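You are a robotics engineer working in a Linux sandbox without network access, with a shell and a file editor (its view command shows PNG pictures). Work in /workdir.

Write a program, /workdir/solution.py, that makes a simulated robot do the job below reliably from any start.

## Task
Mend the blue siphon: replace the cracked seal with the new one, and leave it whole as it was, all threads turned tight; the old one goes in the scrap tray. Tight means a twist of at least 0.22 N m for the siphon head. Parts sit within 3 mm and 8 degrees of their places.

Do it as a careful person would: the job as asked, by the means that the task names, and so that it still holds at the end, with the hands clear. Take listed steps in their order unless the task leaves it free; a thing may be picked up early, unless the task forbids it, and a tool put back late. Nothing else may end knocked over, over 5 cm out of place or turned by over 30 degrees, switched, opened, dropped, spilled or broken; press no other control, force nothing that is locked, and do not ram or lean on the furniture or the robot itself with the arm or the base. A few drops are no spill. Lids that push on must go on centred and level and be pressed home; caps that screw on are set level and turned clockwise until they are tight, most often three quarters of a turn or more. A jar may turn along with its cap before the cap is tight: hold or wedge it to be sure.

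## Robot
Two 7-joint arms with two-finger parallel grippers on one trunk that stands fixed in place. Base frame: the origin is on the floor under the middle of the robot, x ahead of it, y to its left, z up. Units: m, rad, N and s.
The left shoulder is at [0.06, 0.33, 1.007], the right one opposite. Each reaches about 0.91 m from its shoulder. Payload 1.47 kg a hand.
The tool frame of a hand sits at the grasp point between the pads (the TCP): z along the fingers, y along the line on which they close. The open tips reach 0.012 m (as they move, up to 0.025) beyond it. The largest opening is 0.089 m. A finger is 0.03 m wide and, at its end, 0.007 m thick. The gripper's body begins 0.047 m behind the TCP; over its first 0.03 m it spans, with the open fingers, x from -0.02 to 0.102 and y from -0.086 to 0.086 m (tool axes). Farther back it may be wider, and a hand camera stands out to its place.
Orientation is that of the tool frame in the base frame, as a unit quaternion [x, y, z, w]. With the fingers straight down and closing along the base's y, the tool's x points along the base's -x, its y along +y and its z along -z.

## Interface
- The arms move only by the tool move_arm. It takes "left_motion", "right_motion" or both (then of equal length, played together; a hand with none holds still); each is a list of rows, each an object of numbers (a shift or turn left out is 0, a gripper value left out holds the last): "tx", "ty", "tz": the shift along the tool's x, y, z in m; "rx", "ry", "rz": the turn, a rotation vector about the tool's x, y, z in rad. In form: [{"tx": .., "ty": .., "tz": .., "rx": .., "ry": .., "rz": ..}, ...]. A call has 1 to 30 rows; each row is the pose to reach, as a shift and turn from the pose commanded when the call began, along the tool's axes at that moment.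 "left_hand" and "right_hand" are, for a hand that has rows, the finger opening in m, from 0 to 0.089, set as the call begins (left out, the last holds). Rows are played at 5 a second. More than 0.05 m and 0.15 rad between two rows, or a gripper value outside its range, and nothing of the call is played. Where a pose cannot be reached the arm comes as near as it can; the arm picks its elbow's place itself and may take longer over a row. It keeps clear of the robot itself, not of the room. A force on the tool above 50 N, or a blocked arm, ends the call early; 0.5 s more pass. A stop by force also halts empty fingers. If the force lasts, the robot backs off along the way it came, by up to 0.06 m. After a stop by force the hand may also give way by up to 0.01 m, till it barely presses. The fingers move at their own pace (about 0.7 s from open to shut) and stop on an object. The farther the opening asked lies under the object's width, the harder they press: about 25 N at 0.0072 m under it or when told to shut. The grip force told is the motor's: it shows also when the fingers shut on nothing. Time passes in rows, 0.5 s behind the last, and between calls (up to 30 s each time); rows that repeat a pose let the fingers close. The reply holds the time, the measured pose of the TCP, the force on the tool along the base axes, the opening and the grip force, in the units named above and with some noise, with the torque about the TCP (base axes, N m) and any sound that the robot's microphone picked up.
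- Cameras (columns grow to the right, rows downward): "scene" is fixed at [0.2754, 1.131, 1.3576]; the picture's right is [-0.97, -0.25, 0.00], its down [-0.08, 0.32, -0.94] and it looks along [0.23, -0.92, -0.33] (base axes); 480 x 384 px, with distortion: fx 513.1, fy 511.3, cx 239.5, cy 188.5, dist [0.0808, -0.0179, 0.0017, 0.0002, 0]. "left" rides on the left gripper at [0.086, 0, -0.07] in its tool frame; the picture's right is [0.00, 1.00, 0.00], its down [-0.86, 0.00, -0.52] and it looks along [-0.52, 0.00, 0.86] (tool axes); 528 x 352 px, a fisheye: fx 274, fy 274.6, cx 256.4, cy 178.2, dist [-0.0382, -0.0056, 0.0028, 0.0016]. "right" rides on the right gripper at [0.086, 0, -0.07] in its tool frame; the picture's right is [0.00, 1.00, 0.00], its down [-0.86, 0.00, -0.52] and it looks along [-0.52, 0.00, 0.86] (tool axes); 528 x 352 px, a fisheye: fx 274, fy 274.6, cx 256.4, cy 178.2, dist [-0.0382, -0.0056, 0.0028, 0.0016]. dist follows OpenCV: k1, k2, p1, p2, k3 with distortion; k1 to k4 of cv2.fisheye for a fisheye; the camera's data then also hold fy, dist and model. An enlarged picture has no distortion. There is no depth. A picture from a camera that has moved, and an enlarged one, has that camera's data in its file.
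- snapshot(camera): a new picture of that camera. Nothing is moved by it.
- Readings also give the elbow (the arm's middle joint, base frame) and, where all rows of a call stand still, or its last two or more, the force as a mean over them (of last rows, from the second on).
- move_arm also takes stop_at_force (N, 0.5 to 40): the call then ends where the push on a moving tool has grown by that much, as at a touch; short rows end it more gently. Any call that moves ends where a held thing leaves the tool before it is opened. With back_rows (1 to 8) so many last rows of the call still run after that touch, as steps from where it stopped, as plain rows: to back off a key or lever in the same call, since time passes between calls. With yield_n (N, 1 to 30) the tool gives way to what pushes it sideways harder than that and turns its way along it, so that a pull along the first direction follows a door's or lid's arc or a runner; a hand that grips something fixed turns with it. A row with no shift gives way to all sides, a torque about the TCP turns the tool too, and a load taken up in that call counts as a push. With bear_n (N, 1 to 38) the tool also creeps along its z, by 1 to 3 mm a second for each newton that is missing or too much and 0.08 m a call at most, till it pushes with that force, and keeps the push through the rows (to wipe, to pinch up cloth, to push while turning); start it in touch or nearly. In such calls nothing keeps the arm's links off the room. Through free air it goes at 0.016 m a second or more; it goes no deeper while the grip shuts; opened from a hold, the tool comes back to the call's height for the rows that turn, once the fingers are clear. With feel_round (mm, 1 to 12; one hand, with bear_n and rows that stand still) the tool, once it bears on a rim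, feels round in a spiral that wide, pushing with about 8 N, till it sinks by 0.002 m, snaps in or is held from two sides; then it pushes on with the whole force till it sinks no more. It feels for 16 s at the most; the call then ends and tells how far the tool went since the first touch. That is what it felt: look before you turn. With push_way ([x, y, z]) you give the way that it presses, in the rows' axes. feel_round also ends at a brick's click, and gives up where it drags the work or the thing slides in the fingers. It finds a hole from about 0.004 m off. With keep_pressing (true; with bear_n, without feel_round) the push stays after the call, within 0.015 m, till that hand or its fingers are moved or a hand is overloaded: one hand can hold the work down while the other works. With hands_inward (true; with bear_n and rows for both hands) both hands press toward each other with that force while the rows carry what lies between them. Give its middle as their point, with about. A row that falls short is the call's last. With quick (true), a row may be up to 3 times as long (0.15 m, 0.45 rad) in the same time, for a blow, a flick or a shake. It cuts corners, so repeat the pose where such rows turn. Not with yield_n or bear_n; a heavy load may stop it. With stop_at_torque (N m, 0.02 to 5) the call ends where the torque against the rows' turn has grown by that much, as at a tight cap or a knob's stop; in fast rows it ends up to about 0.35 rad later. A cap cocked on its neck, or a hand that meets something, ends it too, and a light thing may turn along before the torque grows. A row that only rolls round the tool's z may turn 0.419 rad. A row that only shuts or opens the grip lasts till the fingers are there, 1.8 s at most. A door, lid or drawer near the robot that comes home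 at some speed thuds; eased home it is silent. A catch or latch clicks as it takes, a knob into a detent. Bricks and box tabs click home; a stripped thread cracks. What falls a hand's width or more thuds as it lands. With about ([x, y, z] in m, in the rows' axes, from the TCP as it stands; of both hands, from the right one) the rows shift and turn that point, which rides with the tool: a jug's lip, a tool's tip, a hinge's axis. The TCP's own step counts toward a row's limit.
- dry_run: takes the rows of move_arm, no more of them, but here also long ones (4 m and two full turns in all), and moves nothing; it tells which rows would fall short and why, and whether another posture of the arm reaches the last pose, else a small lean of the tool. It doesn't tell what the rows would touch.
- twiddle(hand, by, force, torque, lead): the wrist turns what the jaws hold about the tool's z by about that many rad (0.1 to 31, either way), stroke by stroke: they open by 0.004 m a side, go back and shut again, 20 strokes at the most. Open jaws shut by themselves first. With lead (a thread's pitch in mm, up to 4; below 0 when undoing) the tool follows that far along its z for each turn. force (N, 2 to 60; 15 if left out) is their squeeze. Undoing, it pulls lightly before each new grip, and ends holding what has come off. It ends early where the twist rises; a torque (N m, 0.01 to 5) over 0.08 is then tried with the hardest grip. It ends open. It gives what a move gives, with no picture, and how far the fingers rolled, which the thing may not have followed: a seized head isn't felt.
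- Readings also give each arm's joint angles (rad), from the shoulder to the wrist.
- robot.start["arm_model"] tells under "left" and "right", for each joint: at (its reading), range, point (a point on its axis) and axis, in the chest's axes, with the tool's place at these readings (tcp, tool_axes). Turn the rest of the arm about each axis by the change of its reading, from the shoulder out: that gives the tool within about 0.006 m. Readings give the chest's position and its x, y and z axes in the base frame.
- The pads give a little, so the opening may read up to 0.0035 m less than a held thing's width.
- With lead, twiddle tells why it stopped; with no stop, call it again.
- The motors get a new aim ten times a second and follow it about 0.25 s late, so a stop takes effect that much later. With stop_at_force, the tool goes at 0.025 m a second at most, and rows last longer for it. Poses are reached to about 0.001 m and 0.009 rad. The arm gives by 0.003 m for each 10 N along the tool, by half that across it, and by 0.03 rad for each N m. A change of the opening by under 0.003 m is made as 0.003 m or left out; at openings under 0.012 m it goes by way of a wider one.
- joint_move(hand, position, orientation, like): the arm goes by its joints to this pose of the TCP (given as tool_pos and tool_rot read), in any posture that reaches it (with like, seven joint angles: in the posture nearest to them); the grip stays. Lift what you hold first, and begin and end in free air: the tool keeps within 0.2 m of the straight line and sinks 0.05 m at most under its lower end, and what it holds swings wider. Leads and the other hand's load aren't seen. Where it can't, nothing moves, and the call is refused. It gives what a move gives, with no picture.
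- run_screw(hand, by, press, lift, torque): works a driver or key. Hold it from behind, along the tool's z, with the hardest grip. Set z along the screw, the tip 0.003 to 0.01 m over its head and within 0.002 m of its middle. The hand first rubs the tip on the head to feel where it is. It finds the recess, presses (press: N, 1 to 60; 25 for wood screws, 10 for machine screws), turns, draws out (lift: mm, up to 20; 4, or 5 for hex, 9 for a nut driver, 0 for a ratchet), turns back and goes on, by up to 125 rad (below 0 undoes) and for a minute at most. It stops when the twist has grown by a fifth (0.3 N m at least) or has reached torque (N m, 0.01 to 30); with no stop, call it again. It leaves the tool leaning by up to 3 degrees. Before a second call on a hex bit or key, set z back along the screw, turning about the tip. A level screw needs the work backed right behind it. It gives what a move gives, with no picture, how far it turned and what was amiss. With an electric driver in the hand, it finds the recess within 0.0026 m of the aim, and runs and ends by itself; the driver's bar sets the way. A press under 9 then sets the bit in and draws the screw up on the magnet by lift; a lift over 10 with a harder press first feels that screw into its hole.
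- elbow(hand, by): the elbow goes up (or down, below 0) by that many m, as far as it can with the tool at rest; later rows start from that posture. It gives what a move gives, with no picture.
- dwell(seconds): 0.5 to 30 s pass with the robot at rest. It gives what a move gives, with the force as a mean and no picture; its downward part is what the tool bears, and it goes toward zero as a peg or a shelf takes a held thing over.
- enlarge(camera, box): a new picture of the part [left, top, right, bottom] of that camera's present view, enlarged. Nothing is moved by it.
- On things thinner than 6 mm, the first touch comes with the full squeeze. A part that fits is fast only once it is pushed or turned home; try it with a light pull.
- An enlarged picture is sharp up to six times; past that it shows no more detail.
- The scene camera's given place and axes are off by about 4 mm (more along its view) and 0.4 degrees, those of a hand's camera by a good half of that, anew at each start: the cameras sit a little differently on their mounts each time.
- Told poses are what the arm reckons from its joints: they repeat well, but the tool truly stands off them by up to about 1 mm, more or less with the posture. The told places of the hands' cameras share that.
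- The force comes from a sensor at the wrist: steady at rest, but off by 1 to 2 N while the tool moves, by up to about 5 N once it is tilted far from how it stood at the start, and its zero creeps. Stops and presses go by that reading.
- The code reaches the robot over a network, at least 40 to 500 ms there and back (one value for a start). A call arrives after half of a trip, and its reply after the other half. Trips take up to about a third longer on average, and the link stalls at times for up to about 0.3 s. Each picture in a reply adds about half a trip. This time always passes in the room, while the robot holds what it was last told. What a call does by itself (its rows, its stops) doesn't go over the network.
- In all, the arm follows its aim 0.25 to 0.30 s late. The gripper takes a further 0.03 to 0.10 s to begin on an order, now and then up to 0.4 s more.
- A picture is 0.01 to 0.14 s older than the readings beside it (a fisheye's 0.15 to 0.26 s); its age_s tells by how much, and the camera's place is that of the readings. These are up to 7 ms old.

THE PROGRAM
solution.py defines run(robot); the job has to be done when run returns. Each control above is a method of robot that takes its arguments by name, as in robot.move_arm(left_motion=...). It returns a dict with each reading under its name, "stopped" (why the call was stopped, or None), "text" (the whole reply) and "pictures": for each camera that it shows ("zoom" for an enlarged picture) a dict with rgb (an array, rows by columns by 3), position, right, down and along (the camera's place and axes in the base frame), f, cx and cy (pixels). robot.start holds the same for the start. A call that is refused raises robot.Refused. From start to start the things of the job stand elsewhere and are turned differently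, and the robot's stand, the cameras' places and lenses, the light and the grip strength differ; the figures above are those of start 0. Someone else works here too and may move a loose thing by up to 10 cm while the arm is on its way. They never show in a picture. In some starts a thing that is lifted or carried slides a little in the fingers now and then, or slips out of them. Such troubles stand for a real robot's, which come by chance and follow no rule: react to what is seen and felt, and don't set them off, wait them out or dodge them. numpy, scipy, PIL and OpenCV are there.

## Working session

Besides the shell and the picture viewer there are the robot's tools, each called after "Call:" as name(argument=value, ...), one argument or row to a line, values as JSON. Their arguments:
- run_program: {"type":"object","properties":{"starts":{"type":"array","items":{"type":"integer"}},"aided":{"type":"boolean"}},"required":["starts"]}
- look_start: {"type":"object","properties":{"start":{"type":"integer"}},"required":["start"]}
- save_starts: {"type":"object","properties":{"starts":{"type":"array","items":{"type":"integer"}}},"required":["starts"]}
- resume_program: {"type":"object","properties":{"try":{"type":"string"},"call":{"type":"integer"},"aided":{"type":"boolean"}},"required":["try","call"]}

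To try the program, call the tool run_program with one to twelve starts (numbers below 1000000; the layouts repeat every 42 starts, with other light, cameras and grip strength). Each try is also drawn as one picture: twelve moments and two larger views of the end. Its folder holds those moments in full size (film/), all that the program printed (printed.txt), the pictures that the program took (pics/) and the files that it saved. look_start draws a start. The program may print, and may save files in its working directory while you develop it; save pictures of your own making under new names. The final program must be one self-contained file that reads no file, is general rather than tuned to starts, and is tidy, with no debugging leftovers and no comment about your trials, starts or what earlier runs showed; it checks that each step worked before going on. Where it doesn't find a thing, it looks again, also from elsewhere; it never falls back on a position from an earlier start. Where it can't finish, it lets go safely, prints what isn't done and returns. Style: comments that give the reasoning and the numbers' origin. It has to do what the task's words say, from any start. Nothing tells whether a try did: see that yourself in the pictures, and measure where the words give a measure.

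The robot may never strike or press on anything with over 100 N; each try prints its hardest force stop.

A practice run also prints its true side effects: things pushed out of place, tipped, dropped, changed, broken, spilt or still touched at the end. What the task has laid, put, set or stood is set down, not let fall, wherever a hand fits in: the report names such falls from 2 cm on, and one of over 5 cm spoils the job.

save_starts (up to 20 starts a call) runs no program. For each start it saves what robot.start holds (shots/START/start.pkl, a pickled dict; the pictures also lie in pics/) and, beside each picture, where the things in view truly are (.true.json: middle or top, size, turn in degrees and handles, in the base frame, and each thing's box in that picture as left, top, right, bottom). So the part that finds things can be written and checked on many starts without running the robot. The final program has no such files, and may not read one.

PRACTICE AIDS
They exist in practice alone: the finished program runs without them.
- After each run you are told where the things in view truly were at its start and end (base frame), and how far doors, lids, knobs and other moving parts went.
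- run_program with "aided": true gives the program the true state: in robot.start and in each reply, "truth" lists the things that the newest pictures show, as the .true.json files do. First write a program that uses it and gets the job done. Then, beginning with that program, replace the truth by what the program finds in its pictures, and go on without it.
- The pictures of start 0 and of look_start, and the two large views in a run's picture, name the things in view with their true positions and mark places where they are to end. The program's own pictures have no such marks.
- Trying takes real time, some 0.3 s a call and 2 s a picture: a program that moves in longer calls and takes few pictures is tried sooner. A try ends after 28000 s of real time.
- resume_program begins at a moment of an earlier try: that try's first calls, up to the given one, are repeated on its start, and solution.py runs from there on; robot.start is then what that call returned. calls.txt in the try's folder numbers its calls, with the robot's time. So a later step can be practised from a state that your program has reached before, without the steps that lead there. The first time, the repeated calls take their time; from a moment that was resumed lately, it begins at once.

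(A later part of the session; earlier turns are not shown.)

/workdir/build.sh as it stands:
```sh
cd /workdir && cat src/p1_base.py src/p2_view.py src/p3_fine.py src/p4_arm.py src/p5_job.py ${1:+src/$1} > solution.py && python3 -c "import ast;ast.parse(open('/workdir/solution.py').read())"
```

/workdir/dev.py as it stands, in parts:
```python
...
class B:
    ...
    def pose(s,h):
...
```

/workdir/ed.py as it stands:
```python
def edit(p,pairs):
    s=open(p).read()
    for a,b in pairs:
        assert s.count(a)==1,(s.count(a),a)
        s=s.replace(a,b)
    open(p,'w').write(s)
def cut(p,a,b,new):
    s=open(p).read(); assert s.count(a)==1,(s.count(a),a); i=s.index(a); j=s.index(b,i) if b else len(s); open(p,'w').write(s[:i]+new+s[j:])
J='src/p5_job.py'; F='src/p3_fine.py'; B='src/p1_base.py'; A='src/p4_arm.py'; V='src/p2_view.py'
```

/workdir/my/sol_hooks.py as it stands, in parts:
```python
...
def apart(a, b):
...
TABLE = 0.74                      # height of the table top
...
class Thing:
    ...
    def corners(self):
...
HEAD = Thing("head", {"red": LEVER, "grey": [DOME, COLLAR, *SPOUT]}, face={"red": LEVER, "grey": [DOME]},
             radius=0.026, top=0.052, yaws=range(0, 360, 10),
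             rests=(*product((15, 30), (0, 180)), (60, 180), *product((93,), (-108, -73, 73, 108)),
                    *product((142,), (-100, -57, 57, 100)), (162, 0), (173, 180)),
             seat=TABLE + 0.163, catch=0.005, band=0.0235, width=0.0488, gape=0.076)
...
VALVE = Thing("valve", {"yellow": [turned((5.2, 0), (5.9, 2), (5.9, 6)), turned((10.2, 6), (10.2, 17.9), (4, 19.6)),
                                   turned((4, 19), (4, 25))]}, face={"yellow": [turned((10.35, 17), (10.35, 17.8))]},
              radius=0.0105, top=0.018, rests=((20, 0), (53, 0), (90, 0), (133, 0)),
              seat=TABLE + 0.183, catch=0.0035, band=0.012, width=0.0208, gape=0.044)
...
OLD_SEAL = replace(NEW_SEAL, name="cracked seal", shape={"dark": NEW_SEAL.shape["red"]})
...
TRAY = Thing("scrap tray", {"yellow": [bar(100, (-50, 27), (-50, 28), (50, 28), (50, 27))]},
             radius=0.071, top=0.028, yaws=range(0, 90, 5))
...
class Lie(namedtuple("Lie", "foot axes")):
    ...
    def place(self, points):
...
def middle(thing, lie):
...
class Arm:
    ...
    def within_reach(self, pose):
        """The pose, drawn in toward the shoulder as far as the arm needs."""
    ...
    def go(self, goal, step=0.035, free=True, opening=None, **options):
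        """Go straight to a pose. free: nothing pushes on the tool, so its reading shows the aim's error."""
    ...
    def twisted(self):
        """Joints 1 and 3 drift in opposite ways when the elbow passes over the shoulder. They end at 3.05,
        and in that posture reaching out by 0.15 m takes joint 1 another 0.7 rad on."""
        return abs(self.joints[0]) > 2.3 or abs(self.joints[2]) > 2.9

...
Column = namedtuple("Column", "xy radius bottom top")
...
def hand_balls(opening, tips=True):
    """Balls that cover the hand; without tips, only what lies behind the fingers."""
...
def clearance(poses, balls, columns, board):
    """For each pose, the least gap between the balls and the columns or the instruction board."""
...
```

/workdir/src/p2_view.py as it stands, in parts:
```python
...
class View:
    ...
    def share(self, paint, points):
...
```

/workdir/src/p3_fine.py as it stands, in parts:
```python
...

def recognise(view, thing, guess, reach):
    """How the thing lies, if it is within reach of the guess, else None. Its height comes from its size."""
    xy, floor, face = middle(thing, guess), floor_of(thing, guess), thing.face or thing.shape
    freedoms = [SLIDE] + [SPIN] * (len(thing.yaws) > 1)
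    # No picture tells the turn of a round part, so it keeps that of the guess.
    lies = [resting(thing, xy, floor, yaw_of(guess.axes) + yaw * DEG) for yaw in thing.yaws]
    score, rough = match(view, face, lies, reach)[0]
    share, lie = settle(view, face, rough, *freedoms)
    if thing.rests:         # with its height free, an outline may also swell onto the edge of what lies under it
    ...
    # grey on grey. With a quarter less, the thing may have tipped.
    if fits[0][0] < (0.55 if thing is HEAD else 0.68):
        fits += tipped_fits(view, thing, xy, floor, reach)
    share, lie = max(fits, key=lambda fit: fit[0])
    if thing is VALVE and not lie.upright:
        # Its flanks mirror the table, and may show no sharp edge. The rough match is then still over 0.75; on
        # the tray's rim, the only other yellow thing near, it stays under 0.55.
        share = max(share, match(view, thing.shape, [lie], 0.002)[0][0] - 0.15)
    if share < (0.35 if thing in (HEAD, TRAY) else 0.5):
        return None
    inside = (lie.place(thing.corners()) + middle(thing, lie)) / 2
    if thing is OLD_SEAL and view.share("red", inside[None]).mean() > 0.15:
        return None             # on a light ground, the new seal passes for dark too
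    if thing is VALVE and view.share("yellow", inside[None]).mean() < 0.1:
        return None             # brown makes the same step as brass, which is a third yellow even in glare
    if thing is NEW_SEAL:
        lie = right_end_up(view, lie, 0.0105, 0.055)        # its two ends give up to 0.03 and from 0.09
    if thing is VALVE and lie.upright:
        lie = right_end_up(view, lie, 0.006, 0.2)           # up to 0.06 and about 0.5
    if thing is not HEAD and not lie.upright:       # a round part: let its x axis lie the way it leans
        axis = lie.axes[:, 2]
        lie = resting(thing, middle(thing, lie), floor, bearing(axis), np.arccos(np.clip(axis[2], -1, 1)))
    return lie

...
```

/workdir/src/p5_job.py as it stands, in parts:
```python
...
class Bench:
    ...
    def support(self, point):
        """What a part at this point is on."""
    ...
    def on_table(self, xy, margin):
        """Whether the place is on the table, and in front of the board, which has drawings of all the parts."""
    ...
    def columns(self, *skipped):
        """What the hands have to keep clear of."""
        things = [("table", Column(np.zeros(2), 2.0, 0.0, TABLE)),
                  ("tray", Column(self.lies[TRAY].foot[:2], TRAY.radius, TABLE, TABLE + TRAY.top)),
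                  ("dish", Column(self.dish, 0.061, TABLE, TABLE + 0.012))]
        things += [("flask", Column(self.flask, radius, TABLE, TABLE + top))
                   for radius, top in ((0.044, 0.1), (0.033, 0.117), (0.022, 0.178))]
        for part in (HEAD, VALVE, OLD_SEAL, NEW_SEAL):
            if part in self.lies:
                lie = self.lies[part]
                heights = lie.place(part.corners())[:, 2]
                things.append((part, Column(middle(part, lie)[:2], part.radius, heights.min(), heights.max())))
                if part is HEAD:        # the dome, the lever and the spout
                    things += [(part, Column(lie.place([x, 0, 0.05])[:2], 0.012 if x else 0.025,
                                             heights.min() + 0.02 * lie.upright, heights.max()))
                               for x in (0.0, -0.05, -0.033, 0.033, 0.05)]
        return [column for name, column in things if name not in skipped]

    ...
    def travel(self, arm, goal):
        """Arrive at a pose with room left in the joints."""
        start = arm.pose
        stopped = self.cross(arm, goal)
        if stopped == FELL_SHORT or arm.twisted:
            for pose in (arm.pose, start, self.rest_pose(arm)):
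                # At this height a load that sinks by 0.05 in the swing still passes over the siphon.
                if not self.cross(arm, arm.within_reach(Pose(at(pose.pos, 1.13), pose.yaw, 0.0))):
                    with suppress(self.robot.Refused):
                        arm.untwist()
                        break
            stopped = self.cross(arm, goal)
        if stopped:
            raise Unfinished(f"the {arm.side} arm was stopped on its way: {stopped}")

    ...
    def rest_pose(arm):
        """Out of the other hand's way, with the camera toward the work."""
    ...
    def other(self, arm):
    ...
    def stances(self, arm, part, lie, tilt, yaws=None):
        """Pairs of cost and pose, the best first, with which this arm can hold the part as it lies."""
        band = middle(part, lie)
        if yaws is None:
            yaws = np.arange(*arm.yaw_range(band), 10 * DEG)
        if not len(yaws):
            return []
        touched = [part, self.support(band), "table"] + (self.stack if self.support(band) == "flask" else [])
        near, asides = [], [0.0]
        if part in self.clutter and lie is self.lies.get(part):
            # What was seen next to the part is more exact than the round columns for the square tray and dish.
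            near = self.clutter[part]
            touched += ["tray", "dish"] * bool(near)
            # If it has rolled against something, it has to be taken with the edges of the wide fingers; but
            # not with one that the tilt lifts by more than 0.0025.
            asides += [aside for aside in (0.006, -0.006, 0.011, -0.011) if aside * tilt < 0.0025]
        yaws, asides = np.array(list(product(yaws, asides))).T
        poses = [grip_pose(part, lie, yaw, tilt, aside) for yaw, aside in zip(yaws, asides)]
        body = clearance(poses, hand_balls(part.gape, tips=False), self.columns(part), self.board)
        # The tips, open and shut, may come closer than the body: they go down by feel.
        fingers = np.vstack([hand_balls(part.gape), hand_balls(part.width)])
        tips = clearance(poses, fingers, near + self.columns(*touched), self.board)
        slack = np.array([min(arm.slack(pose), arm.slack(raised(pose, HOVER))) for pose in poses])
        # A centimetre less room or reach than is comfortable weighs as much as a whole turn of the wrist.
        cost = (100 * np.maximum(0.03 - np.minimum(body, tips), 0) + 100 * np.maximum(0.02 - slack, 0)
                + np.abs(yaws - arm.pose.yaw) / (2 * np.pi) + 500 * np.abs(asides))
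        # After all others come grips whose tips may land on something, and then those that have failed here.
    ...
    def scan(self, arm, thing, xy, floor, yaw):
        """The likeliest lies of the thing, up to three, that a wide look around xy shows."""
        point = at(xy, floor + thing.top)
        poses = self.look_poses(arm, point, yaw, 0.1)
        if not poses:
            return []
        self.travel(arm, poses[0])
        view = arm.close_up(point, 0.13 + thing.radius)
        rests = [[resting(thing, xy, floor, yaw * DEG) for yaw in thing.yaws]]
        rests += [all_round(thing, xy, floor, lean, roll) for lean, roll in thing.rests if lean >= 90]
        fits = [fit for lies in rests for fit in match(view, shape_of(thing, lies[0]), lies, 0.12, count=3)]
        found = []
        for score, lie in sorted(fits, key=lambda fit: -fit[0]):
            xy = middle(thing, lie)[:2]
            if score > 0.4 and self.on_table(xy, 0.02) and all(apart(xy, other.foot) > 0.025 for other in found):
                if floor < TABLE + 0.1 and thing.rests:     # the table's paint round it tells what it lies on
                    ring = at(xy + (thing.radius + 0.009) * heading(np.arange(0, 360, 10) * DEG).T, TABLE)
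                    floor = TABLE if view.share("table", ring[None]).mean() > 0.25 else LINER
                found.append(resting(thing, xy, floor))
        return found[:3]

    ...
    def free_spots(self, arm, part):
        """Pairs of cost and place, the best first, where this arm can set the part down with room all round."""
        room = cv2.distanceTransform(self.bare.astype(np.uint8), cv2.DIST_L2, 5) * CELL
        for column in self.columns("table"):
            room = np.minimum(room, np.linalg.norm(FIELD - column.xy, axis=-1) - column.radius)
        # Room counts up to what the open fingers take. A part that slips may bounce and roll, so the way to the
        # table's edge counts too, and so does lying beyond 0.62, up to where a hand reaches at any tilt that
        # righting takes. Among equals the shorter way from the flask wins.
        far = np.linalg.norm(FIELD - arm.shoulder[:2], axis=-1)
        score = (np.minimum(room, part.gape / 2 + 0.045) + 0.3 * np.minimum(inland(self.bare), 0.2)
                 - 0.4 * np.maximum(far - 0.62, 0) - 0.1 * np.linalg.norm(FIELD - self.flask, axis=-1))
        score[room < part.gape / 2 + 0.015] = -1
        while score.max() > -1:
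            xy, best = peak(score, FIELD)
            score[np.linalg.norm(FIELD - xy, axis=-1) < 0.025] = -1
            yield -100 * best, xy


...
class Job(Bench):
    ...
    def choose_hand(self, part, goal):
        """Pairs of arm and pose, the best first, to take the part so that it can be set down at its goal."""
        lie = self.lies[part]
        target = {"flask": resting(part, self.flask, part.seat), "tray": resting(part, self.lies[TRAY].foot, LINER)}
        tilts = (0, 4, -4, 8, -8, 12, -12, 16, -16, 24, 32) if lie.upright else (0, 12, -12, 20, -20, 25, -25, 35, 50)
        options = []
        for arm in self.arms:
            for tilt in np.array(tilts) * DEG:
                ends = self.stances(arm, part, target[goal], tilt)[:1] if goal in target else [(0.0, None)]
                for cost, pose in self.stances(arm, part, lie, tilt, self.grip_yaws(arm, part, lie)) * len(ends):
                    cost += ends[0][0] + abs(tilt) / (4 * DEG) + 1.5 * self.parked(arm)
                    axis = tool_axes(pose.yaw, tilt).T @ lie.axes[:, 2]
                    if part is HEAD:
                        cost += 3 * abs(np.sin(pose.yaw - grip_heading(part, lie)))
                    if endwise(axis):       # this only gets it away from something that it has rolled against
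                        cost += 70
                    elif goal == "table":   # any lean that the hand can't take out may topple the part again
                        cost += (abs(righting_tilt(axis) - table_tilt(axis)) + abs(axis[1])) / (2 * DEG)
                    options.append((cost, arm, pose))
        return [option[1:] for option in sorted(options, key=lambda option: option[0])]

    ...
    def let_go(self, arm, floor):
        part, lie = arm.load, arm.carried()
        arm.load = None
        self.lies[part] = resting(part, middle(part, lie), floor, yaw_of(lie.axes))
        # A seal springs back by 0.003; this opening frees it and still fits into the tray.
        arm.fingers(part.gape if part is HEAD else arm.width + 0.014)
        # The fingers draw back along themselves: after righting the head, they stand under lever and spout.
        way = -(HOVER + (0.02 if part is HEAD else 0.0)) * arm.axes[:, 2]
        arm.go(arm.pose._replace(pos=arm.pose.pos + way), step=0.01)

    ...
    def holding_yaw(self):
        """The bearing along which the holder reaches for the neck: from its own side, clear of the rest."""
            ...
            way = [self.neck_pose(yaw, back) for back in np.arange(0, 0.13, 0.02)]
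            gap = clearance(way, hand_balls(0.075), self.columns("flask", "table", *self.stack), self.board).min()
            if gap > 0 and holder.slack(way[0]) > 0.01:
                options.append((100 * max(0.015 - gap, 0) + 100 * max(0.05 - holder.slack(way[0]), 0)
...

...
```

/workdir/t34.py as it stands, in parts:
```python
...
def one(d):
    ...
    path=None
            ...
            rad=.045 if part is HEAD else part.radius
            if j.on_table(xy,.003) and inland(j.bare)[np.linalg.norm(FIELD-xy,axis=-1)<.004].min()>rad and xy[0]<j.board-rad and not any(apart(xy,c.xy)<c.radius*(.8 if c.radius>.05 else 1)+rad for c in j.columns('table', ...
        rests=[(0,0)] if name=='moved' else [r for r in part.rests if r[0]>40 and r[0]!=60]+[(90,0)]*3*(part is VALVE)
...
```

View /workdir/runs/074_start1037/film.png

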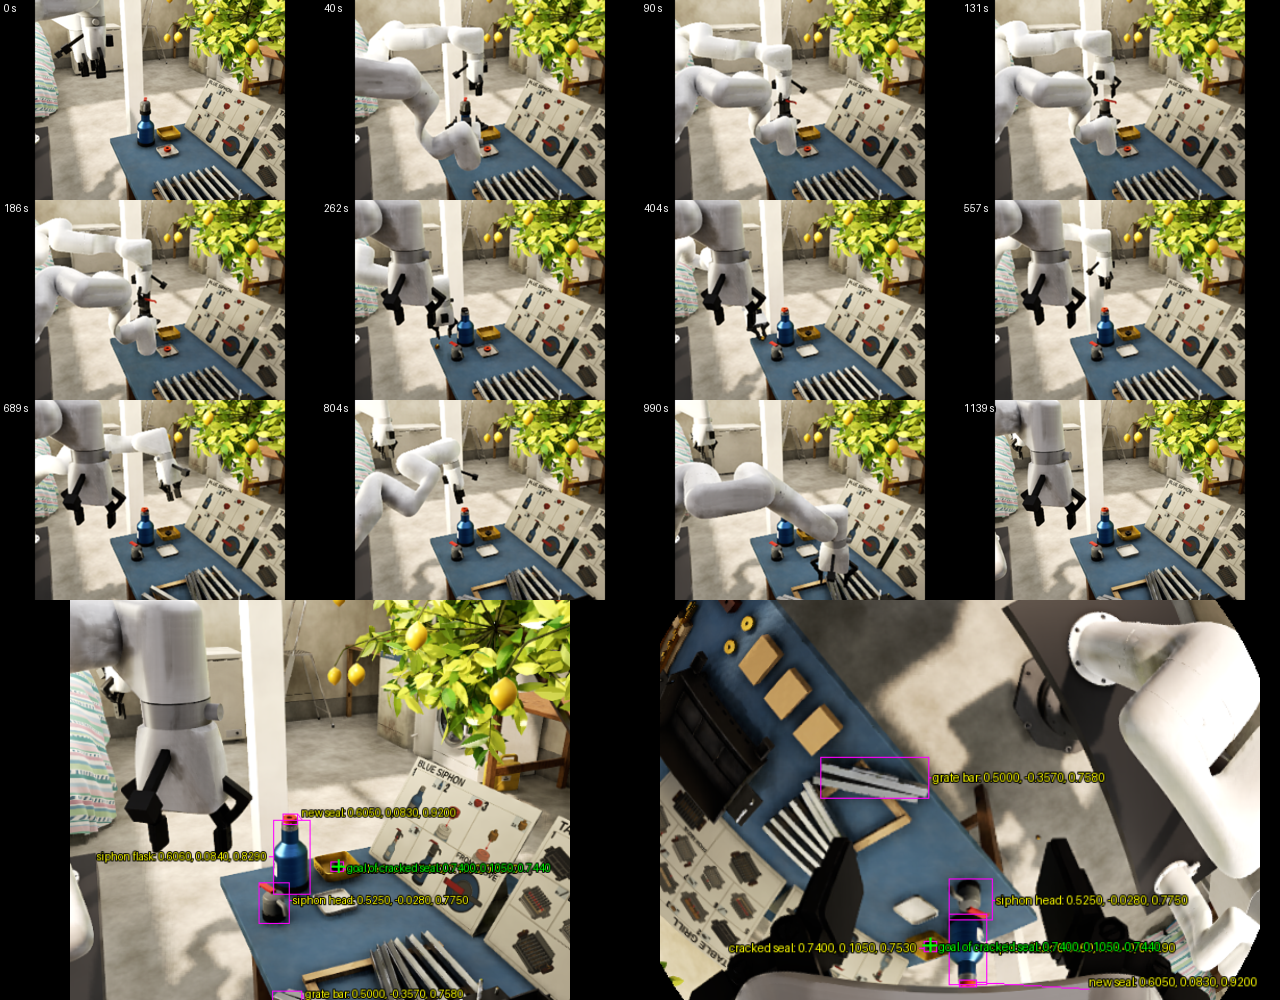

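```bash
cd /workdir; python3 - <<'EOF'
import re,ast
for s in (1037,1038,1033):
    print('==',s)
    for l in open(f'runs/074_start{s}/moves.txt'):
        n=int(l.split()[0]); 
        pos=ast.literal_eval(re.search(r'\[.*?\]',l).group(0)); F=ast.literal_eval(re.search(r'F(\[.*?\])',l).group(1)); el=ast.literal_eval(re.search(r'el(\[.*?\])',l).group(1))
        if n>255 and (pos[1]<-.2 and pos[2]<.87 or max(map(abs,F))>3 or el[2]<.9): print(l[:250].rstrip())
EOF
```

```text
== 1037
380 t661.0 l n7 [0.5693, -0.2765, 0.793] yaw 105.2 tilt 20.3 F[-0.4, -1.3, 3.8] T[-0.07, 0.03, 0.02] w0.0439 0.3 q[0.913, 1.269, -0.225, 0.656, 0.449, 0.937, -0.641] el[0.25, 0.1039, 1.045]  []
381 t662.2 l n3 [0.6015, -0.311, 0.7827] yaw 105.8 tilt 39.1 F[-2.7, 3.5, 6.7] T[0.02, -0.18, 0.1] w0.0439 0.3 q[0.841, 1.339, -0.037, 0.688, 0.604, 0.562, -0.878] el[0.259, 0.11, 1.024]  []
384 t665.8 l n3 [0.5673, -0.274, 0.7818] yaw 105.5 tilt 20.1 F[-0.4, -0.1, -0.2] T[0.01, -0.05, 0.0] w0.0436 0.0 q[0.939, 1.265, -0.279, 0.698, 0.518, 0.916, -0.667] el[0.2459, 0.1011, 1.0468]  []
385 t667.6 l n5 [0.527, -0.3112, 0.7882] yaw 145.7 tilt 19.7 F[0.3, 1.6, 2.7] T[-0.08, 0.02, -0.04] w0.0436 0.2 q[1.145, 1.323, -0.532, 0.635, 0.445, 0.934, 0.269] el[0.2061, 0.0721, 1.0351]  []
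386 t669.0 l n3 [0.5529, -0.3451, 0.7762] yaw 145.6 tilt 38.9 F[-0.1, 0.6, -0.7] T[-0.12, -0.05, -0.07] w0.0436 0.1 q[1.237, 1.381, -0.614, 0.794, 0.445, 0.456, 0.34] el[0.185, 0.0601, 1.0199]  []
389 t672.4 l n3 [0.5273, -0.3107, 0.787] yaw 145.9 tilt 19.9 F[0.2, 0.4, -0.5] T[-0.03, -0.03, -0.01] w0.0436 0.1 q[1.147, 1.307, -0.515, 0.67, 0.433, 0.909, 0.267] el[0.2049, 0.0722, 1.0389]  []
430 t731.6 l n7 [0.635, -0.2081, 0.8273] yaw 165.8 tilt 20.2 F[-0.3, 0.3, -0.3] T[-0.04, -0.04, -0.02] w0.0436 0.1 q[1.004, 1.257, -0.607, 0.67, 0.44, 1.002, 0.443] el[0.2422, 0.1002, 1.0558]  []
431 t733.2 l n3 [0.6633, -0.2358, 0.8286] yaw 165.7 tilt 39.0 F[-0.1, 0.7, -0.5] T[-0.09, -0.04, -0.08] w0.0436 0.1 q[1.154, 1.304, -0.778, 0.86, 0.464, 0.583, 0.527] el[0.212, 0.0781, 1.0481]  []
434 t737.4 l n3 [0.6347, -0.2074, 0.8267] yaw 165.7 tilt 20.1 F[-0.4, -0.1, -0.1] T[-0.01, -0.03, -0.01] w0.0436 0.0 q[1.018, 1.255, -0.639, 0.689, 0.482, 0.998, 0.426] el[0.2401, 0.0979, 1.0579]  []
438 t745.4 l n6 [0.537, -0.2942, 0.7917] yaw 95.6 tilt 19.8 F[-0.2, -0.4, -0.7] T[0.01, -0.02, -0.01] w0.0436 0.1 q[0.942, 1.26, -0.204, 0.663, 0.459, 0.969, -0.78] el[0.2421, 0.098, 1.0478]  []
439 t746.5 l n1 [0.5463, -0.3063, 0.7926] yaw 95.5 tilt 25.9 F[-0.9, -0.7, -0.5] T[0.0, -0.07, 0.04] w0.0436 0.1 q[0.915, 1.262, -0.145, 0.689, 0.515, 0.866, -0.853] el[0.246, 0.101, 1.0461]  []
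442 t749.8 l n1 [0.5375, -0.2935, 0.7923] yaw 95.4 tilt 20.1 F[-0.4, -0.4, -0.4] T[0.04, -0.03, 0.0] w0.0436 0.0 q[0.939, 1.253, -0.194, 0.672, 0.457, 0.963, -0.787] el[0.2421, 0.0978, 1.0501]  []
443 t751.9 l n7 [0.4871, -0.3363, 0.7928] yaw 146.0 tilt 20.1 F[-0.3, 0.0, -0.6] T[-0.02, -0.04, -0.01] w0.0436 0.1 q[1.232, 1.306, -0.569, 0.674, 0.461, 0.929, 0.332] el[0.1849, 0.0621, 1.041]  []
444 t752.9 l n1 [0.4903, -0.3387, 0.7917] yaw 145.5 tilt 25.9 F[-0.3, 0.2, -0.5] T[-0.06, -0.04, -0.02] w0.0436 0.1 q[1.314, 1.23, -0.588, 0.901, 0.471, 0.712, 0.302] el[0.162, 0.056, 1.0631]  []
447 t755.9 l n1 [0.4858, -0.338, 0.7928] yaw 145.3 tilt 20.0 F[-1.0, -0.8, 0.1] T[0.08, -0.08, 0.03] w0.0436 0.1 q[1.223, 1.314, -0.56, 0.648, 0.45, 0.941, 0.33] el[0.1859, 0.062, 1.038]  []
589 t977.0 r n5 [0.686, -0.3441, 0.8268] yaw 55.0 tilt 0.1 F[-0.3, -0.5, -0.5] T[0.06, -0.05, -0.01] w0.0752 0.1 q[-0.155, 0.682, 0.175, 1.492, -0.134, 0.981, 2.238] el[0.284, -0.356, 1.2019]  []
592 t982.6 r n12 [0.6102, -0.3586, 0.8269] yaw 145.1 tilt 0.0 F[0.0, 0.0, -0.6] T[0.0, -0.01, 0.0] w0.0752 0.1 q[-0.524, 0.497, 0.525, 1.873, -0.323, 0.857, 0.773] el[0.229, -0.3969, 1.2429]  []
595 t988.2 r n12 [0.6344, -0.3424, 0.8235] yaw 55.1 tilt -0.2 F[-0.2, -0.1, -0.5] T[0.0, -0.03, 0.0] w0.0752 0.0 q[-0.222, 0.524, 0.229, 1.773, -0.145, 0.86, 2.251] el[0.249, -0.3599, 1.235]  []
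598 t993.8 r n12 [0.5567, -0.3561, 0.8228] yaw 145.3 tilt 0.2 F[0.0, -0.4, -0.7] T[0.05, -0.01, 0.0] w0.0752 0.0 q[-0.559, 0.333, 0.524, 2.115, -0.246, 0.745, 0.73] el[0.1921, -0.3811, 1.2689]  []
601 t999.5 r n12 [0.7219, -0.3478, 0.8265] yaw 54.9 tilt -0.0 F[0.0, -0.6, -0.4] T[0.08, -0.01, 0.0] w0.0752 0.0 q[-0.136, 0.822, 0.166, 1.253, -0.134, 1.079, 2.225] el[0.3089, -0.355, 1.1681]  []
604 t1004.9 r n12 [0.6464, -0.3609, 0.8277] yaw 145.1 tilt 0.2 F[-0.2, 0.0, -0.6] T[0.0, -0.03, 0.0] w0.0752 0.1 q[-0.45, 0.597, 0.475, 1.705, -0.33, 0.916, 0.766] el[0.2531, -0.3969, 1.223]  []
610 t1015.2 r n5 [0.7664, -0.3463, 0.8244] yaw 124.9 tilt 0.0 F[-0.4, -0.3, -0.7] T[0.03, -0.06, 0.0] w0.0752 0.2 q[-0.176, 1.089, 0.361, 0.815, -0.335, 1.283, 1.058] el[0.3411, -0.3612, 1.0989]  []
613 t1020.6 r n12 [0.7537, -0.4212, 0.8241] yaw -144.6 tilt 0.3 F[0.3, 3.1, 0.1] T[0.0, -0.04, 0.05] w0.0752 0.0 q[-0.408, 1.082, 0.599, 0.911, -0.545, 1.272, -0.543] el[0.3281, -0.414, 1.1059]  []
616 t1028.0 r n17 [0.7653, -0.3369, 0.8255] yaw 85.1 tilt -0.1 F[0.1, -0.1, -0.2] T[0.01, 0.0, 0.0] w0.0752 0.1 q[-0.12, 1.065, 0.251, 0.836, -0.227, 1.264, 1.731] el[0.3401, -0.3511, 1.1048]  []
619 t1033.6 r n12 [0.7063, -0.3848, 0.8263] yaw 175.1 tilt -0.2 F[-0.2, 0.1, -0.8] T[-0.01, -0.03, 0.0] w0.0752 0.0 q[-0.473, 0.846, 0.578, 1.335, -0.478, 1.101, 0.255] el[0.2937, -0.4181, 1.1681]  []
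622 t1039.7 r n15 [0.7565, -0.344, 0.8275] yaw 54.7 tilt -0.3 F[-0.4, -0.5, -0.4] T[0.06, -0.07, 0.01] w0.0752 0.0 q[-0.108, 0.988, 0.171, 0.962, -0.15, 1.203, 2.229] el[0.332, -0.351, 1.1251]  []
625 t1045.3 r n12 [0.6799, -0.3571, 0.8268] yaw 144.8 tilt 0.1 F[-0.3, -0.2, -0.9] T[0.02, -0.05, 0.0] w0.0752 0.1 q[-0.435, 0.723, 0.515, 1.52, -0.4, 1.004, 0.803] el[0.2778, -0.4029, 1.1971]  []
631 t1054.8 r n5 [0.5457, -0.2572, 0.8237] yaw 55.0 tilt -0.1 F[-0.6, -0.3, -0.4] T[0.04, -0.1, 0.0] w0.0752 0.0 q[-0.353, 0.314, 0.517, 2.136, -0.227, 0.744, 2.491] el[0.1952, -0.3521, 1.272]  []
634 t1060.2 r n12 [0.4671, -0.2709, 0.8231] yaw 145.0 tilt 0.3 F[-0.1, -0.1, -0.6] T[0.0, -0.02, 0.0] w0.0752 0.0 q[-0.579, 0.066, 0.721, 2.449, -0.077, 0.641, 0.813] el[0.1281, -0.333, 1.297]  []
637 t1065.5 r n12 [0.6157, -0.3426, 0.8219] yaw 54.7 tilt 0.2 F[0.0, -0.3, -0.6] T[0.03, 0.0, 0.0] w0.0752 0.0 q[-0.37, 0.496, 0.389, 1.854, -0.244, 0.845, 2.328] el[0.2371, -0.3769, 1.242]  []
640 t1070.9 r n12 [0.5389, -0.356, 0.8238] yaw 145.3 tilt 0.3 F[-0.2, -0.5, 0.0] T[0.06, -0.03, 0.01] w0.0752 0.1 q[-0.737, 0.312, 0.698, 2.182, -0.304, 0.737, 0.771] el[0.178, -0.3911, 1.273]  []
646 t1080.8 r n5 [0.6854, -0.3504, 0.8268] yaw 55.1 tilt 0.0 F[-0.3, -0.5, -0.6] T[0.08, -0.05, 0.0] w0.0752 0.0 q[-0.326, 0.712, 0.387, 1.491, -0.297, 0.998, 2.32] el[0.2828, -0.3839, 1.197]  []
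649 t1086.2 r n12 [0.6086, -0.3636, 0.8262] yaw 145.2 tilt -0.2 F[-0.3, -0.5, -0.3] T[0.08, -0.04, 0.0] w0.0752 0.0 q[-0.707, 0.562, 0.731, 1.868, -0.476, 0.897, 0.862] el[0.2268, -0.4261, 1.2339]  []
658 t1101.6 r n5 [0.7673, -0.3509, 0.8255] yaw 124.8 tilt 0.3 F[0.2, -0.3, 0.3] T[0.04, 0.01, 0.0] w0.0752 0.2 q[-0.3, 1.15, 0.677, 0.805, -0.632, 1.335, 1.147] el[0.341, -0.383, 1.089]  []
661 t1107.0 r n12 [0.7537, -0.4244, 0.8232] yaw -144.5 tilt 0.0 F[1.1, 2.7, 0.6] T[-0.05, -0.05, 0.07] w0.076 0.1 q[-0.494, 1.169, 0.855, 0.874, -0.789, 1.358, -0.48] el[0.328, -0.429, 1.0899]  []
664 t1114.0 r n20 [0.7579, -0.3504, 0.8252] yaw 54.9 tilt -0.1 F[-0.1, -0.7, -0.7] T[0.1, -0.02, 0.0] w0.0752 0.1 q[-0.279, 1.063, 0.531, 0.916, -0.478, 1.265, 2.339] el[0.3352, -0.381, 1.1099]  []
667 t1119.3 r n12 [0.682, -0.3629, 0.8267] yaw 145.0 tilt 0.2 F[-0.1, -0.6, -0.8] T[0.08, -0.02, 0.0] w0.0752 0.0 q[-0.651, 0.86, 0.843, 1.482, -0.688, 1.112, 0.941] el[0.278, -0.4469, 1.1719]  []
670 t1124.2 r n8 [0.7675, -0.3413, 0.8229] yaw 85.1 tilt 0.1 F[0.2, -0.6, -0.9] T[0.08, 0.02, 0.0] w0.0752 0.1 q[-0.244, 1.15, 0.588, 0.773, -0.548, 1.337, 1.824] el[0.344, -0.3711, 1.0869]  []
673 t1129.6 r n12 [0.7086, -0.3911, 0.8233] yaw 175.0 tilt 0.0 F[-0.8, -0.1, -0.7] T[0.01, -0.09, 0.0] w0.0752 0.0 q[-0.637, 0.977, 0.871, 1.3, -0.75, 1.197, 0.365] el[0.294, -0.453, 1.1431]  []
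677 t1135.4 r n4 [0.7086, -0.3917, 0.8222] yaw 174.8 tilt -0.2 F[-0.1, -0.8, -0.6] T[0.11, -0.02, 0.0] w0.0752 0.0 q[-0.635, 0.981, 0.867, 1.295, -0.75, 1.199, 0.365] el[0.295, -0.453, 1.1418]  []
== 1038
264 t497.2 r n14 [0.648, -0.2037, 0.818] yaw -76.5 tilt 20.2 F[0.3, -0.5, -1.1] T[0.09, 0.03, -0.03] w0.0208 17.6 q[-0.393, 0.749, 0.628, 1.602, -0.077, 0.946, -1.653] el[0.2849, -0.3899, 1.193]  []
265 t498.7 r n4 [0.6486, -0.2038, 0.8068] yaw -76.0 tilt 51.5 F[0.1, 0.1, -1.3] T[0.09, 0.01, -0.03] w0.0208 18.2 q[-0.616, 1.058, 0.806, 1.429, 0.192, 1.133, -1.958] el[0.3049, -0.4571, 1.1189]  []
266 t500.3 r n4 [0.6477, -0.2044, 0.789] yaw -76.1 tilt 51.4 F[0.3, -0.4, -1.3] T[0.13, 0.03, -0.01] w0.0208 18.0 q[-0.607, 1.086, 0.792, 1.426, 0.183, 1.114, -1.972] el[0.308, -0.4569, 1.1108]  []
267 t502.0 r n5 [0.6475, -0.2031, 0.7765] yaw -76.7 tilt 51.3 F[0.4, -0.2, -1.1] T[0.09, 0.03, 0.0] w0.0208 17.5 q[-0.599, 1.105, 0.782, 1.426, 0.182, 1.094, -1.97] el[0.311, -0.4569, 1.105]  []
268 t505.3 r n23 [0.6479, -0.2039, 0.7673] yaw -76.2 tilt 51.3 F[0.5, 0.0, -0.4] T[0.07, 0.05, 0.02] w0.0208 18.1 q[-0.593, 1.126, 0.777, 1.414, 0.175, 1.091, -1.99] el[0.3131, -0.4568, 1.0991] stopped in row 12 (right hand): the force on the tool ch
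269 t507.0 r n4 [0.6479, -0.2039, 0.7673] yaw -76.2 tilt 51.3 F[0.1, 0.1, -0.8] T[0.07, 0.02, -0.02] w0.0348 0.2 q[-0.593, 1.126, 0.777, 1.414, 0.175, 1.091, -1.99] el[0.3131, -0.4568, 1.0991]  []
270 t508.6 r n4 [0.655, -0.2344, 0.7923] yaw -76.3 tilt 51.2 F[0.2, 0.1, -1.2] T[0.1, 0.04, -0.01] w0.0348 0.0 q[-0.621, 1.103, 0.775, 1.351, 0.169, 1.189, -1.977] el[0.3079, -0.462, 1.1059]  []
271 t510.3 r n4 [0.6559, -0.235, 0.7924] yaw -76.4 tilt 20.2 F[0.0, 0.0, -0.2] T[0.0, -0.02, -0.04] w0.0348 0.0 q[-0.412, 0.805, 0.593, 1.571, -0.087, 0.937, -1.714] el[0.293, -0.3999, 1.1789]  []
272 t511.7 r n3 [0.6567, -0.2419, 0.8225] yaw -76.4 tilt 0.2 F[0.2, -0.9, -0.3] T[0.1, 0.01, -0.02] w0.0348 0.0 q[-0.209, 0.653, 0.442, 1.62, -0.325, 0.942, -1.464] el[0.2761, -0.353, 1.211]  []
275 t515.8 r n4 [0.657, -0.241, 0.8226] yaw -76.4 tilt 0.2 F[-0.2, -0.7, -0.2] T[0.08, -0.05, -0.02] w0.0436 0.1 q[-0.209, 0.653, 0.443, 1.62, -0.323, 0.942, -1.464] el[0.2761, -0.353, 1.211]  []
276 t518.4 r n8 [0.6042, -0.2266, 0.8231] yaw -136.4 tilt 0.1 F[-0.4, -0.6, -0.5] T[0.07, -0.07, -0.02] w0.0436 0.0 q[-0.061, 0.466, 0.276, 1.873, -0.164, 0.824, -0.463] el[0.237, -0.3271, 1.2461]  []
279 t521.2 r n1 [0.6034, -0.2267, 0.8328] yaw -136.3 tilt 0.1 F[0.3, -0.5, -0.4] T[0.05, 0.03, -0.03] w0.0436 0.1 q[-0.065, 0.449, 0.279, 1.869, -0.157, 0.843, -0.469] el[0.233, -0.3267, 1.2489]  []
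497 t939.5 l n7 [0.429, -0.3583, 0.7921] yaw 155.1 tilt 19.7 F[-0.3, 0.6, -0.2] T[-0.12, -0.05, -0.01] w0.0444 0.1 q[-1.74, -1.377, 2.264, 0.642, 0.707, 1.045, 0.539] el[0.15, 0.0469, 1.0308]  []
498 t941.2 l n1 [0.4312, -0.3603, 0.7917] yaw 154.9 tilt 26.0 F[-0.5, 0.2, -0.2] T[-0.07, -0.09, 0.03] w0.0444 0.1 q[-1.613, -1.335, 2.224, 0.873, 0.723, 0.853, 0.511] el[0.1141, 0.04, 1.0441]  []
501 t945.2 l n1 [0.4292, -0.3582, 0.7932] yaw 155.0 tilt 20.0 F[-0.3, -0.1, -0.3] T[-0.03, -0.05, 0.03] w0.0444 0.0 q[-1.731, -1.374, 2.257, 0.658, 0.71, 1.037, 0.536] el[0.1471, 0.0458, 1.0319]  []
502 t947.8 l n9 [0.5034, -0.3104, 0.7925] yaw 84.9 tilt 20.1 F[-0.5, -0.3, 0.0] T[-0.01, -0.05, 0.01] w0.0444 0.1 q[-2.077, -1.279, 2.669, 0.661, 0.782, 1.059, -1.016] el[0.223, 0.084, 1.046]  []
503 t948.8 l n1 [0.5076, -0.3154, 0.7917] yaw 84.9 tilt 26.0 F[-0.8, 0.6, -0.5] T[-0.16, 0.01, 0.02] w0.044 0.1 q[-2.056, -1.244, 2.649, 0.773, 0.941, 0.977, -1.141] el[0.2179, 0.083, 1.0571]  []
506 t952.2 l n2 [0.5031, -0.3091, 0.833] yaw 85.1 tilt 20.0 F[-0.3, 0.4, 0.1] T[-0.1, -0.03, 0.01] w0.0444 0.1 q[-2.053, -1.234, 2.571, 0.654, 0.85, 1.141, -1.011] el[0.2201, 0.085, 1.0621]  []
== 1033
434 t748.8 r n11 [0.685, -0.2714, 0.8232] yaw -102.2 tilt 0.0 F[0.0, 0.2, -0.5] T[-0.06, 0.02, -0.01] w0.0435 0.1 q[-0.52, 0.901, 0.881, 1.457, -0.733, 1.129, -0.867] el[0.297, -0.419, 1.163]  []
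437 t754.0 r n12 [0.751, -0.2287, 0.8225] yaw -12.4 tilt -0.0 F[-0.2, 0.5, -0.4] T[-0.1, 0.0, 0.0] w0.0435 0.0 q[-0.258, 1.208, 0.984, 0.888, -0.915, 1.393, -2.466] el[0.3459, -0.3601, 1.084]  []
440 t759.3 r n12 [0.6092, -0.2715, 0.8225] yaw -102.7 tilt -0.1 F[-0.5, 0.3, -0.7] T[-0.08, -0.04, 0.0] w0.0435 0.0 q[-0.71, 0.698, 0.958, 1.843, -0.691, 0.974, -0.796] el[0.2481, -0.4351, 1.212]  []
443 t764.7 r n12 [0.6756, -0.2288, 0.8234] yaw -12.5 tilt 0.2 F[-0.6, 0.4, -0.3] T[-0.08, -0.07, -0.01] w0.0435 0.0 q[-0.557, 1.025, 1.094, 1.449, -0.929, 1.241, -2.278] el[0.3079, -0.4291, 1.139]  []
476 t817.1 r n5 [0.6462, -0.3963, 0.8263] yaw -102.3 tilt 0.1 F[-0.2, 0.5, -0.2] T[-0.1, -0.01, -0.01] w0.0435 0.0 q[-0.845, 0.812, 0.946, 1.651, -0.733, 1.075, -1.03] el[0.2471, -0.4759, 1.1862]  []
479 t822.5 r n12 [0.6058, -0.3314, 0.8275] yaw 167.4 tilt -0.2 F[-0.4, 0.3, -0.6] T[-0.08, -0.02, -0.01] w0.0435 0.1 q[-0.665, 0.552, 0.745, 1.883, -0.471, 0.894, 0.531] el[0.2291, -0.417, 1.2362]  []
586 t1000.4 l n6 [0.6191, -0.2051, 0.7949] yaw 175.0 tilt 20.1 F[0.1, -0.6, 1.8] T[0.03, 0.01, 0.03] w0.044 0.2 q[0.81, 1.173, 0.023, 0.798, -0.312, 0.925, 0.885] el[0.2599, 0.119, 1.0719]  []
587 t1002.1 l n1 [0.6178, -0.205, 0.7916] yaw 174.8 tilt 26.0 F[-0.2, -0.1, 1.4] T[0.02, -0.02, 0.05] w0.0435 0.1 q[0.853, 1.091, -0.047, 0.993, -0.387, 0.752, 0.993] el[0.249, 0.1181, 1.096]  []
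590 t1005.0 l n1 [0.6187, -0.2049, 0.7916] yaw 174.9 tilt 20.0 F[-0.3, -0.4, 2.2] T[-0.03, -0.01, 0.03] w0.044 0.1 q[0.813, 1.183, 0.019, 0.789, -0.314, 0.929, 0.887] el[0.2589, 0.118, 1.0691]  []
596 t1013.7 l n7 [0.5543, -0.2175, 0.8123] yaw -175.3 tilt 13.2 F[-0.4, 0.1, 0.4] T[-0.03, -0.05, 0.0] w0.0435 0.0 q[0.862, 1.084, 0.059, 0.862, -0.278, 1.082, 1.087] el[0.242, 0.1129, 1.0979]  []
603 t1025.6 l n1 [0.643, -0.2062, 0.8505] yaw 175.1 tilt 25.9 F[0.2, -0.3, 0.6] T[0.02, 0.05, 0.05] w0.0435 0.1 q[0.819, 1.14, -0.012, 0.742, -0.353, 0.942, 0.894] el[0.257, 0.12, 1.0821]  []
615 t1043.0 l n7 [0.6198, -0.2076, 0.7944] yaw 175.3 tilt 20.2 F[-0.7, 0.2, 4.4] T[-0.05, 0.01, 0.03] w0.044 0.1 q[0.796, 1.201, 0.066, 0.75, -0.363, 0.953, 0.906] el[0.2621, 0.119, 1.064]  []
616 t1043.9 l n1 [0.6192, -0.2075, 0.7936] yaw 174.8 tilt 26.6 F[-0.2, -0.3, 4.1] T[-0.06, -0.07, 0.02] w0.044 0.3 q[0.831, 1.096, -0.002, 0.981, -0.445, 0.757, 1.021] el[0.2519, 0.12, 1.0939]  []
619 t1046.9 l n1 [0.6184, -0.2072, 0.7937] yaw 175.1 tilt 20.0 F[-1.0, 0.1, 4.9] T[-0.03, -0.06, -0.01] w0.044 0.2 q[0.798, 1.194, 0.065, 0.764, -0.363, 0.949, 0.906] el[0.2608, 0.1189, 1.066]  []
625 t1056.2 l n7 [0.554, -0.2171, 0.8086] yaw -175.1 tilt 13.2 F[-0.5, -0.2, 0.7] T[0.03, -0.08, 0.02] w0.0435 0.0 q[0.86, 1.082, 0.063, 0.876, -0.281, 1.068, 1.093] el[0.242, 0.1129, 1.0982]  []
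632 t1067.5 l n1 [0.6433, -0.2035, 0.8459] yaw 175.0 tilt 25.9 F[-0.6, 0.3, 0.5] T[-0.07, -0.05, 0.0] w0.0435 0.1 q[0.798, 1.131, 0.03, 0.766, -0.4, 0.932, 0.908] el[0.2599, 0.1229, 1.0839]  []
678 t1138.4 l n10 [0.4757, -0.2447, 0.8238] yaw -145.3 tilt 0.0 F[-0.1, 0.1, 0.7] T[0.01, 0.0, -0.01] w0.0435 0.1 q[0.862, 1.094, 0.201, 0.778, -0.185, 1.285, 1.614] el[0.237, 0.108, 1.096]  []
689 t1153.8 l n5 [0.5621, -0.2797, 0.793] yaw 154.8 tilt 20.0 F[-1.0, 1.4, 5.9] T[0.2, -0.08, 0.04] w0.0445 0.7 q[0.833, 1.265, 0.251, 0.661, -0.48, 0.948, 0.66] el[0.249, 0.1029, 1.0469]  []
690 t1155.0 l n3 [0.585, -0.3101, 0.7902] yaw 155.1 tilt 39.5 F[-6.1, 7.0, 16.3] T[0.42, -0.15, 0.28] w0.0452 4.6 q[0.915, 1.237, 0.026, 0.841, -0.681, 0.534, 0.983] el[0.2379, 0.096, 1.0529]  []
691 t1156.2 l n3 [0.5795, -0.3034, 0.7911] yaw 154.7 tilt 34.2 F[-0.8, -0.6, 2.5] T[0.04, -0.02, 0.05] w0.0435 0.0 q[0.878, 1.222, 0.108, 0.836, -0.618, 0.618, 0.871] el[0.2429, 0.1009, 1.0583] stopped in row 2 (left hand): the held thing left the to
692 t1157.3 l n2 [0.5618, -0.2802, 0.7929] yaw 154.6 tilt 20.1 F[0.5, -1.7, 4.0] T[-0.05, -0.11, -0.02] w0.044 0.3 q[0.831, 1.255, 0.244, 0.682, -0.469, 0.932, 0.658] el[0.2491, 0.1038, 1.0501]  []
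695 t1164.3 l n10 [0.5616, -0.281, 0.7936] yaw 155.0 tilt 20.2 F[-2.1, 0.6, 6.3] T[-0.07, 0.16, -0.03] w0.0445 1.3 q[0.932, 1.236, -0.035, 0.705, -0.157, 0.89, 0.572] el[0.2371, 0.0951, 1.054]  []
696 t1166.1 l n3 [0.587, -0.3106, 0.7897] yaw 154.8 tilt 40.1 F[-1.7, 1.6, 14.0] T[0.27, -0.29, 0.12] w0.0447 2.5 q[1.045, 1.246, -0.257, 0.876, -0.3, 0.449, 0.831] el[0.2191, 0.0821, 1.0519]  []
697 t1168.4 l n4 [0.587, -0.3109, 0.7893] yaw 154.8 tilt 40.4 F[-0.4, -0.2, 0.0] T[-0.02, -0.05, 0.06] w0.0755 0.0 q[1.047, 1.248, -0.26, 0.876, -0.304, 0.447, 0.834] el[0.2191, 0.0821, 1.0519]  []
698 t1170.7 l n3 [0.5617, -0.2789, 0.7854] yaw 154.8 tilt 19.0 F[-1.7, 0.5, 9.2] T[0.28, -0.05, 0.07] w0.0732 2.7 q[0.927, 1.286, -0.028, 0.627, -0.155, 0.939, 0.557] el[0.239, 0.094, 1.0391]  []
699 t1172.0 l n21 [0.5359, -0.2118, 0.8148] yaw 169.6 tilt 17.3 F[-0.1, -0.3, 0.4] T[0.01, -0.01, 0.03] w0.0755 0.0 q[0.97, 0.89, -0.112, 1.243, -0.162, 0.794, 0.827] el[0.212, 0.1183, 1.1509] stopped in row 3 (left hand): the held thing left the too
```

```bash
cd /workdir; grep -n "columns(" src/p5_job.py; python3 - <<'EOF'
from ed import *
edit(J,[
('''        things = [("table", Column(np.zeros(2), 2.0, 0.0, TABLE)),
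''','''        # Other people's things, such as a grate, may lie anywhere on the table; they are up to 0.025 high.
        things = [("table", Column(np.zeros(2), 2.0, 0.0, TABLE)),
                  ("others", Column(np.zeros(2), 2.0, 0.0, TABLE + 0.025)),
'''),
('''        touched = [part, self.support(band), "table"] + (self.stack if self.support(band) == "flask" else [])
''','''        touched = [part, self.support(band), "table", "others"] + self.stack * (self.support(band) == "flask")
'''),
('''self.columns(part), self.board)''','''self.columns(part, "others"), self.board)'''),
('''self.columns("table"):''','''self.columns("table", "others"):'''),
('''            gap = clearance(way, hand_balls(0.075), self.columns("flask", "table", *self.stack), self.board).min()
''','''            gap = clearance(way, hand_balls(0.075), columns, self.board).min()
'''),
('''        options = []
        for swing in''','''        columns, options = self.columns("flask", "table", "others", *self.stack), []
        for swing in'''),
('''        arm.go(arm.pose._replace(pos=arm.pose.pos + way), step=0.01)''','''        arm.go(arm.within_reach(arm.pose._replace(pos=arm.pose.pos + way)), step=0.01)'''),
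('''            for pose in (arm.pose, start, self.rest_pose(arm)):
''','''            for pose in (arm.pose, start, self.rest_pose(arm)) * 2:
'''),
('''            if score > 0.4 and self.on_table(xy, 0.02) and all(apart(xy, other.foot) > 0.025 for other in found):
''','''            if (score > 0.4 and self.on_table(xy, 0.02) and all(apart(xy, other.foot) > 0.025 for other in found)
                    and not wrong_paint(view, thing, lie)):
'''),
])
edit(F,[('''    if share < (0.35 if thing in (HEAD, TRAY) else 0.5):
        return None
    inside = (lie.place(thing.corners()) + middle(thing, lie)) / 2
    if thing is OLD_SEAL and view.share("red", inside[None]).mean() > 0.15:
        return None             # on a light ground, the new seal passes for dark too
    if thing is VALVE and view.share("yellow", inside[None]).mean() < 0.1:
        return None             # brown makes the same step as brass, which is a third yellow even in glare
''','''    if share < (0.35 if thing in (HEAD, TRAY) else 0.5) or wrong_paint(view, thing, lie):
        return None
'''),
('''def recognise(view, thing, guess, reach):''','''def wrong_paint(view, thing, lie):
    """Whether the colour inside an outline that fits shows it to be something else."""
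    inside = (lie.place(thing.corners()) + middle(thing, lie))[None] / 2
    if thing is OLD_SEAL:       # on a light ground, the new seal passes for dark too
        return view.share("red", inside).mean() > 0.15
    # Brown makes the same step in tone as brass, but even in glare a third of the valve is yellow.
    return thing is VALVE and view.share("yellow", inside).mean() < 0.1


def recognise(view, thing, guess, reach):''')])
edit(A,[('''        and in that posture reaching out by 0.15 m takes joint 1 another 0.7 rad on."""
        return abs(self.joints[0]) > 2.3 or abs(self.joints[2]) > 2.9''','''        and in that posture reaching out by 0.15 m takes joint 1 another 0.7 rad on. The elbow is straight at
        0.47; beyond that, it soon meets its end as the hand comes in."""
        return abs(self.joints[0]) > 2.3 or abs(self.joints[2]) > 2.9 or self.joints[3] < 0.47''')])
EOF
sed -i "s/j.columns('table',part)/j.columns('table','others',part)/" t34.py
sh build.sh hooks.py; python3 t34.py 'runs/06[3-9]_start1??'
python3 - <<'EOF'
import re,ast,glob
for f in sorted(glob.glob('runs/0[67]*/moves.txt')):
    low=[]
    for l in open(f):
        q=ast.literal_eval(re.search(r' q(\[.*?\])',l).group(1))
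        if q[3]<.55: low.append((int(l.split()[0]),q[3]))
    if low: print(f,len(low),low[:6])
EOF
```

```text
108:    def columns(self, *skipped):
130:        balls, columns, start = arm.balls(), self.columns(), arm.pose
196:        body = clearance(poses, hand_balls(part.gape, tips=False), self.columns(part), self.board)
199:        tips = clearance(poses, fingers, near + self.columns(*touched), self.board)
214:        balls, columns = arm.balls(), self.columns()
351:        for column in self.columns("table"):
424:        gaps = clearance(poses, arm.balls(), self.columns(), self.board)
686:            gap = clearance(way, hand_balls(0.075), self.columns("flask", "table", *self.stack), self.board).min()
valve {2: 78, 1: 51, 3: 1} tmax 0.9
seal {1: 26, 2: 38, 3: 1} tmax 0.7
head {2: 43, 1: 22} tmax 0.2
moved {0: 158, 1: 37} tmax 0.5
runs/066_start144/moves.txt 2 [(87, 0.548), (263, 0.527)]
runs/072_start1026/moves.txt 1 [(102, 0.548)]
runs/074_start1039/moves.txt 13 [(243, 0.29), (244, 0.127), (245, -0.056), (246, -0.056), (247, -0.065), (248, 0.002)]
```

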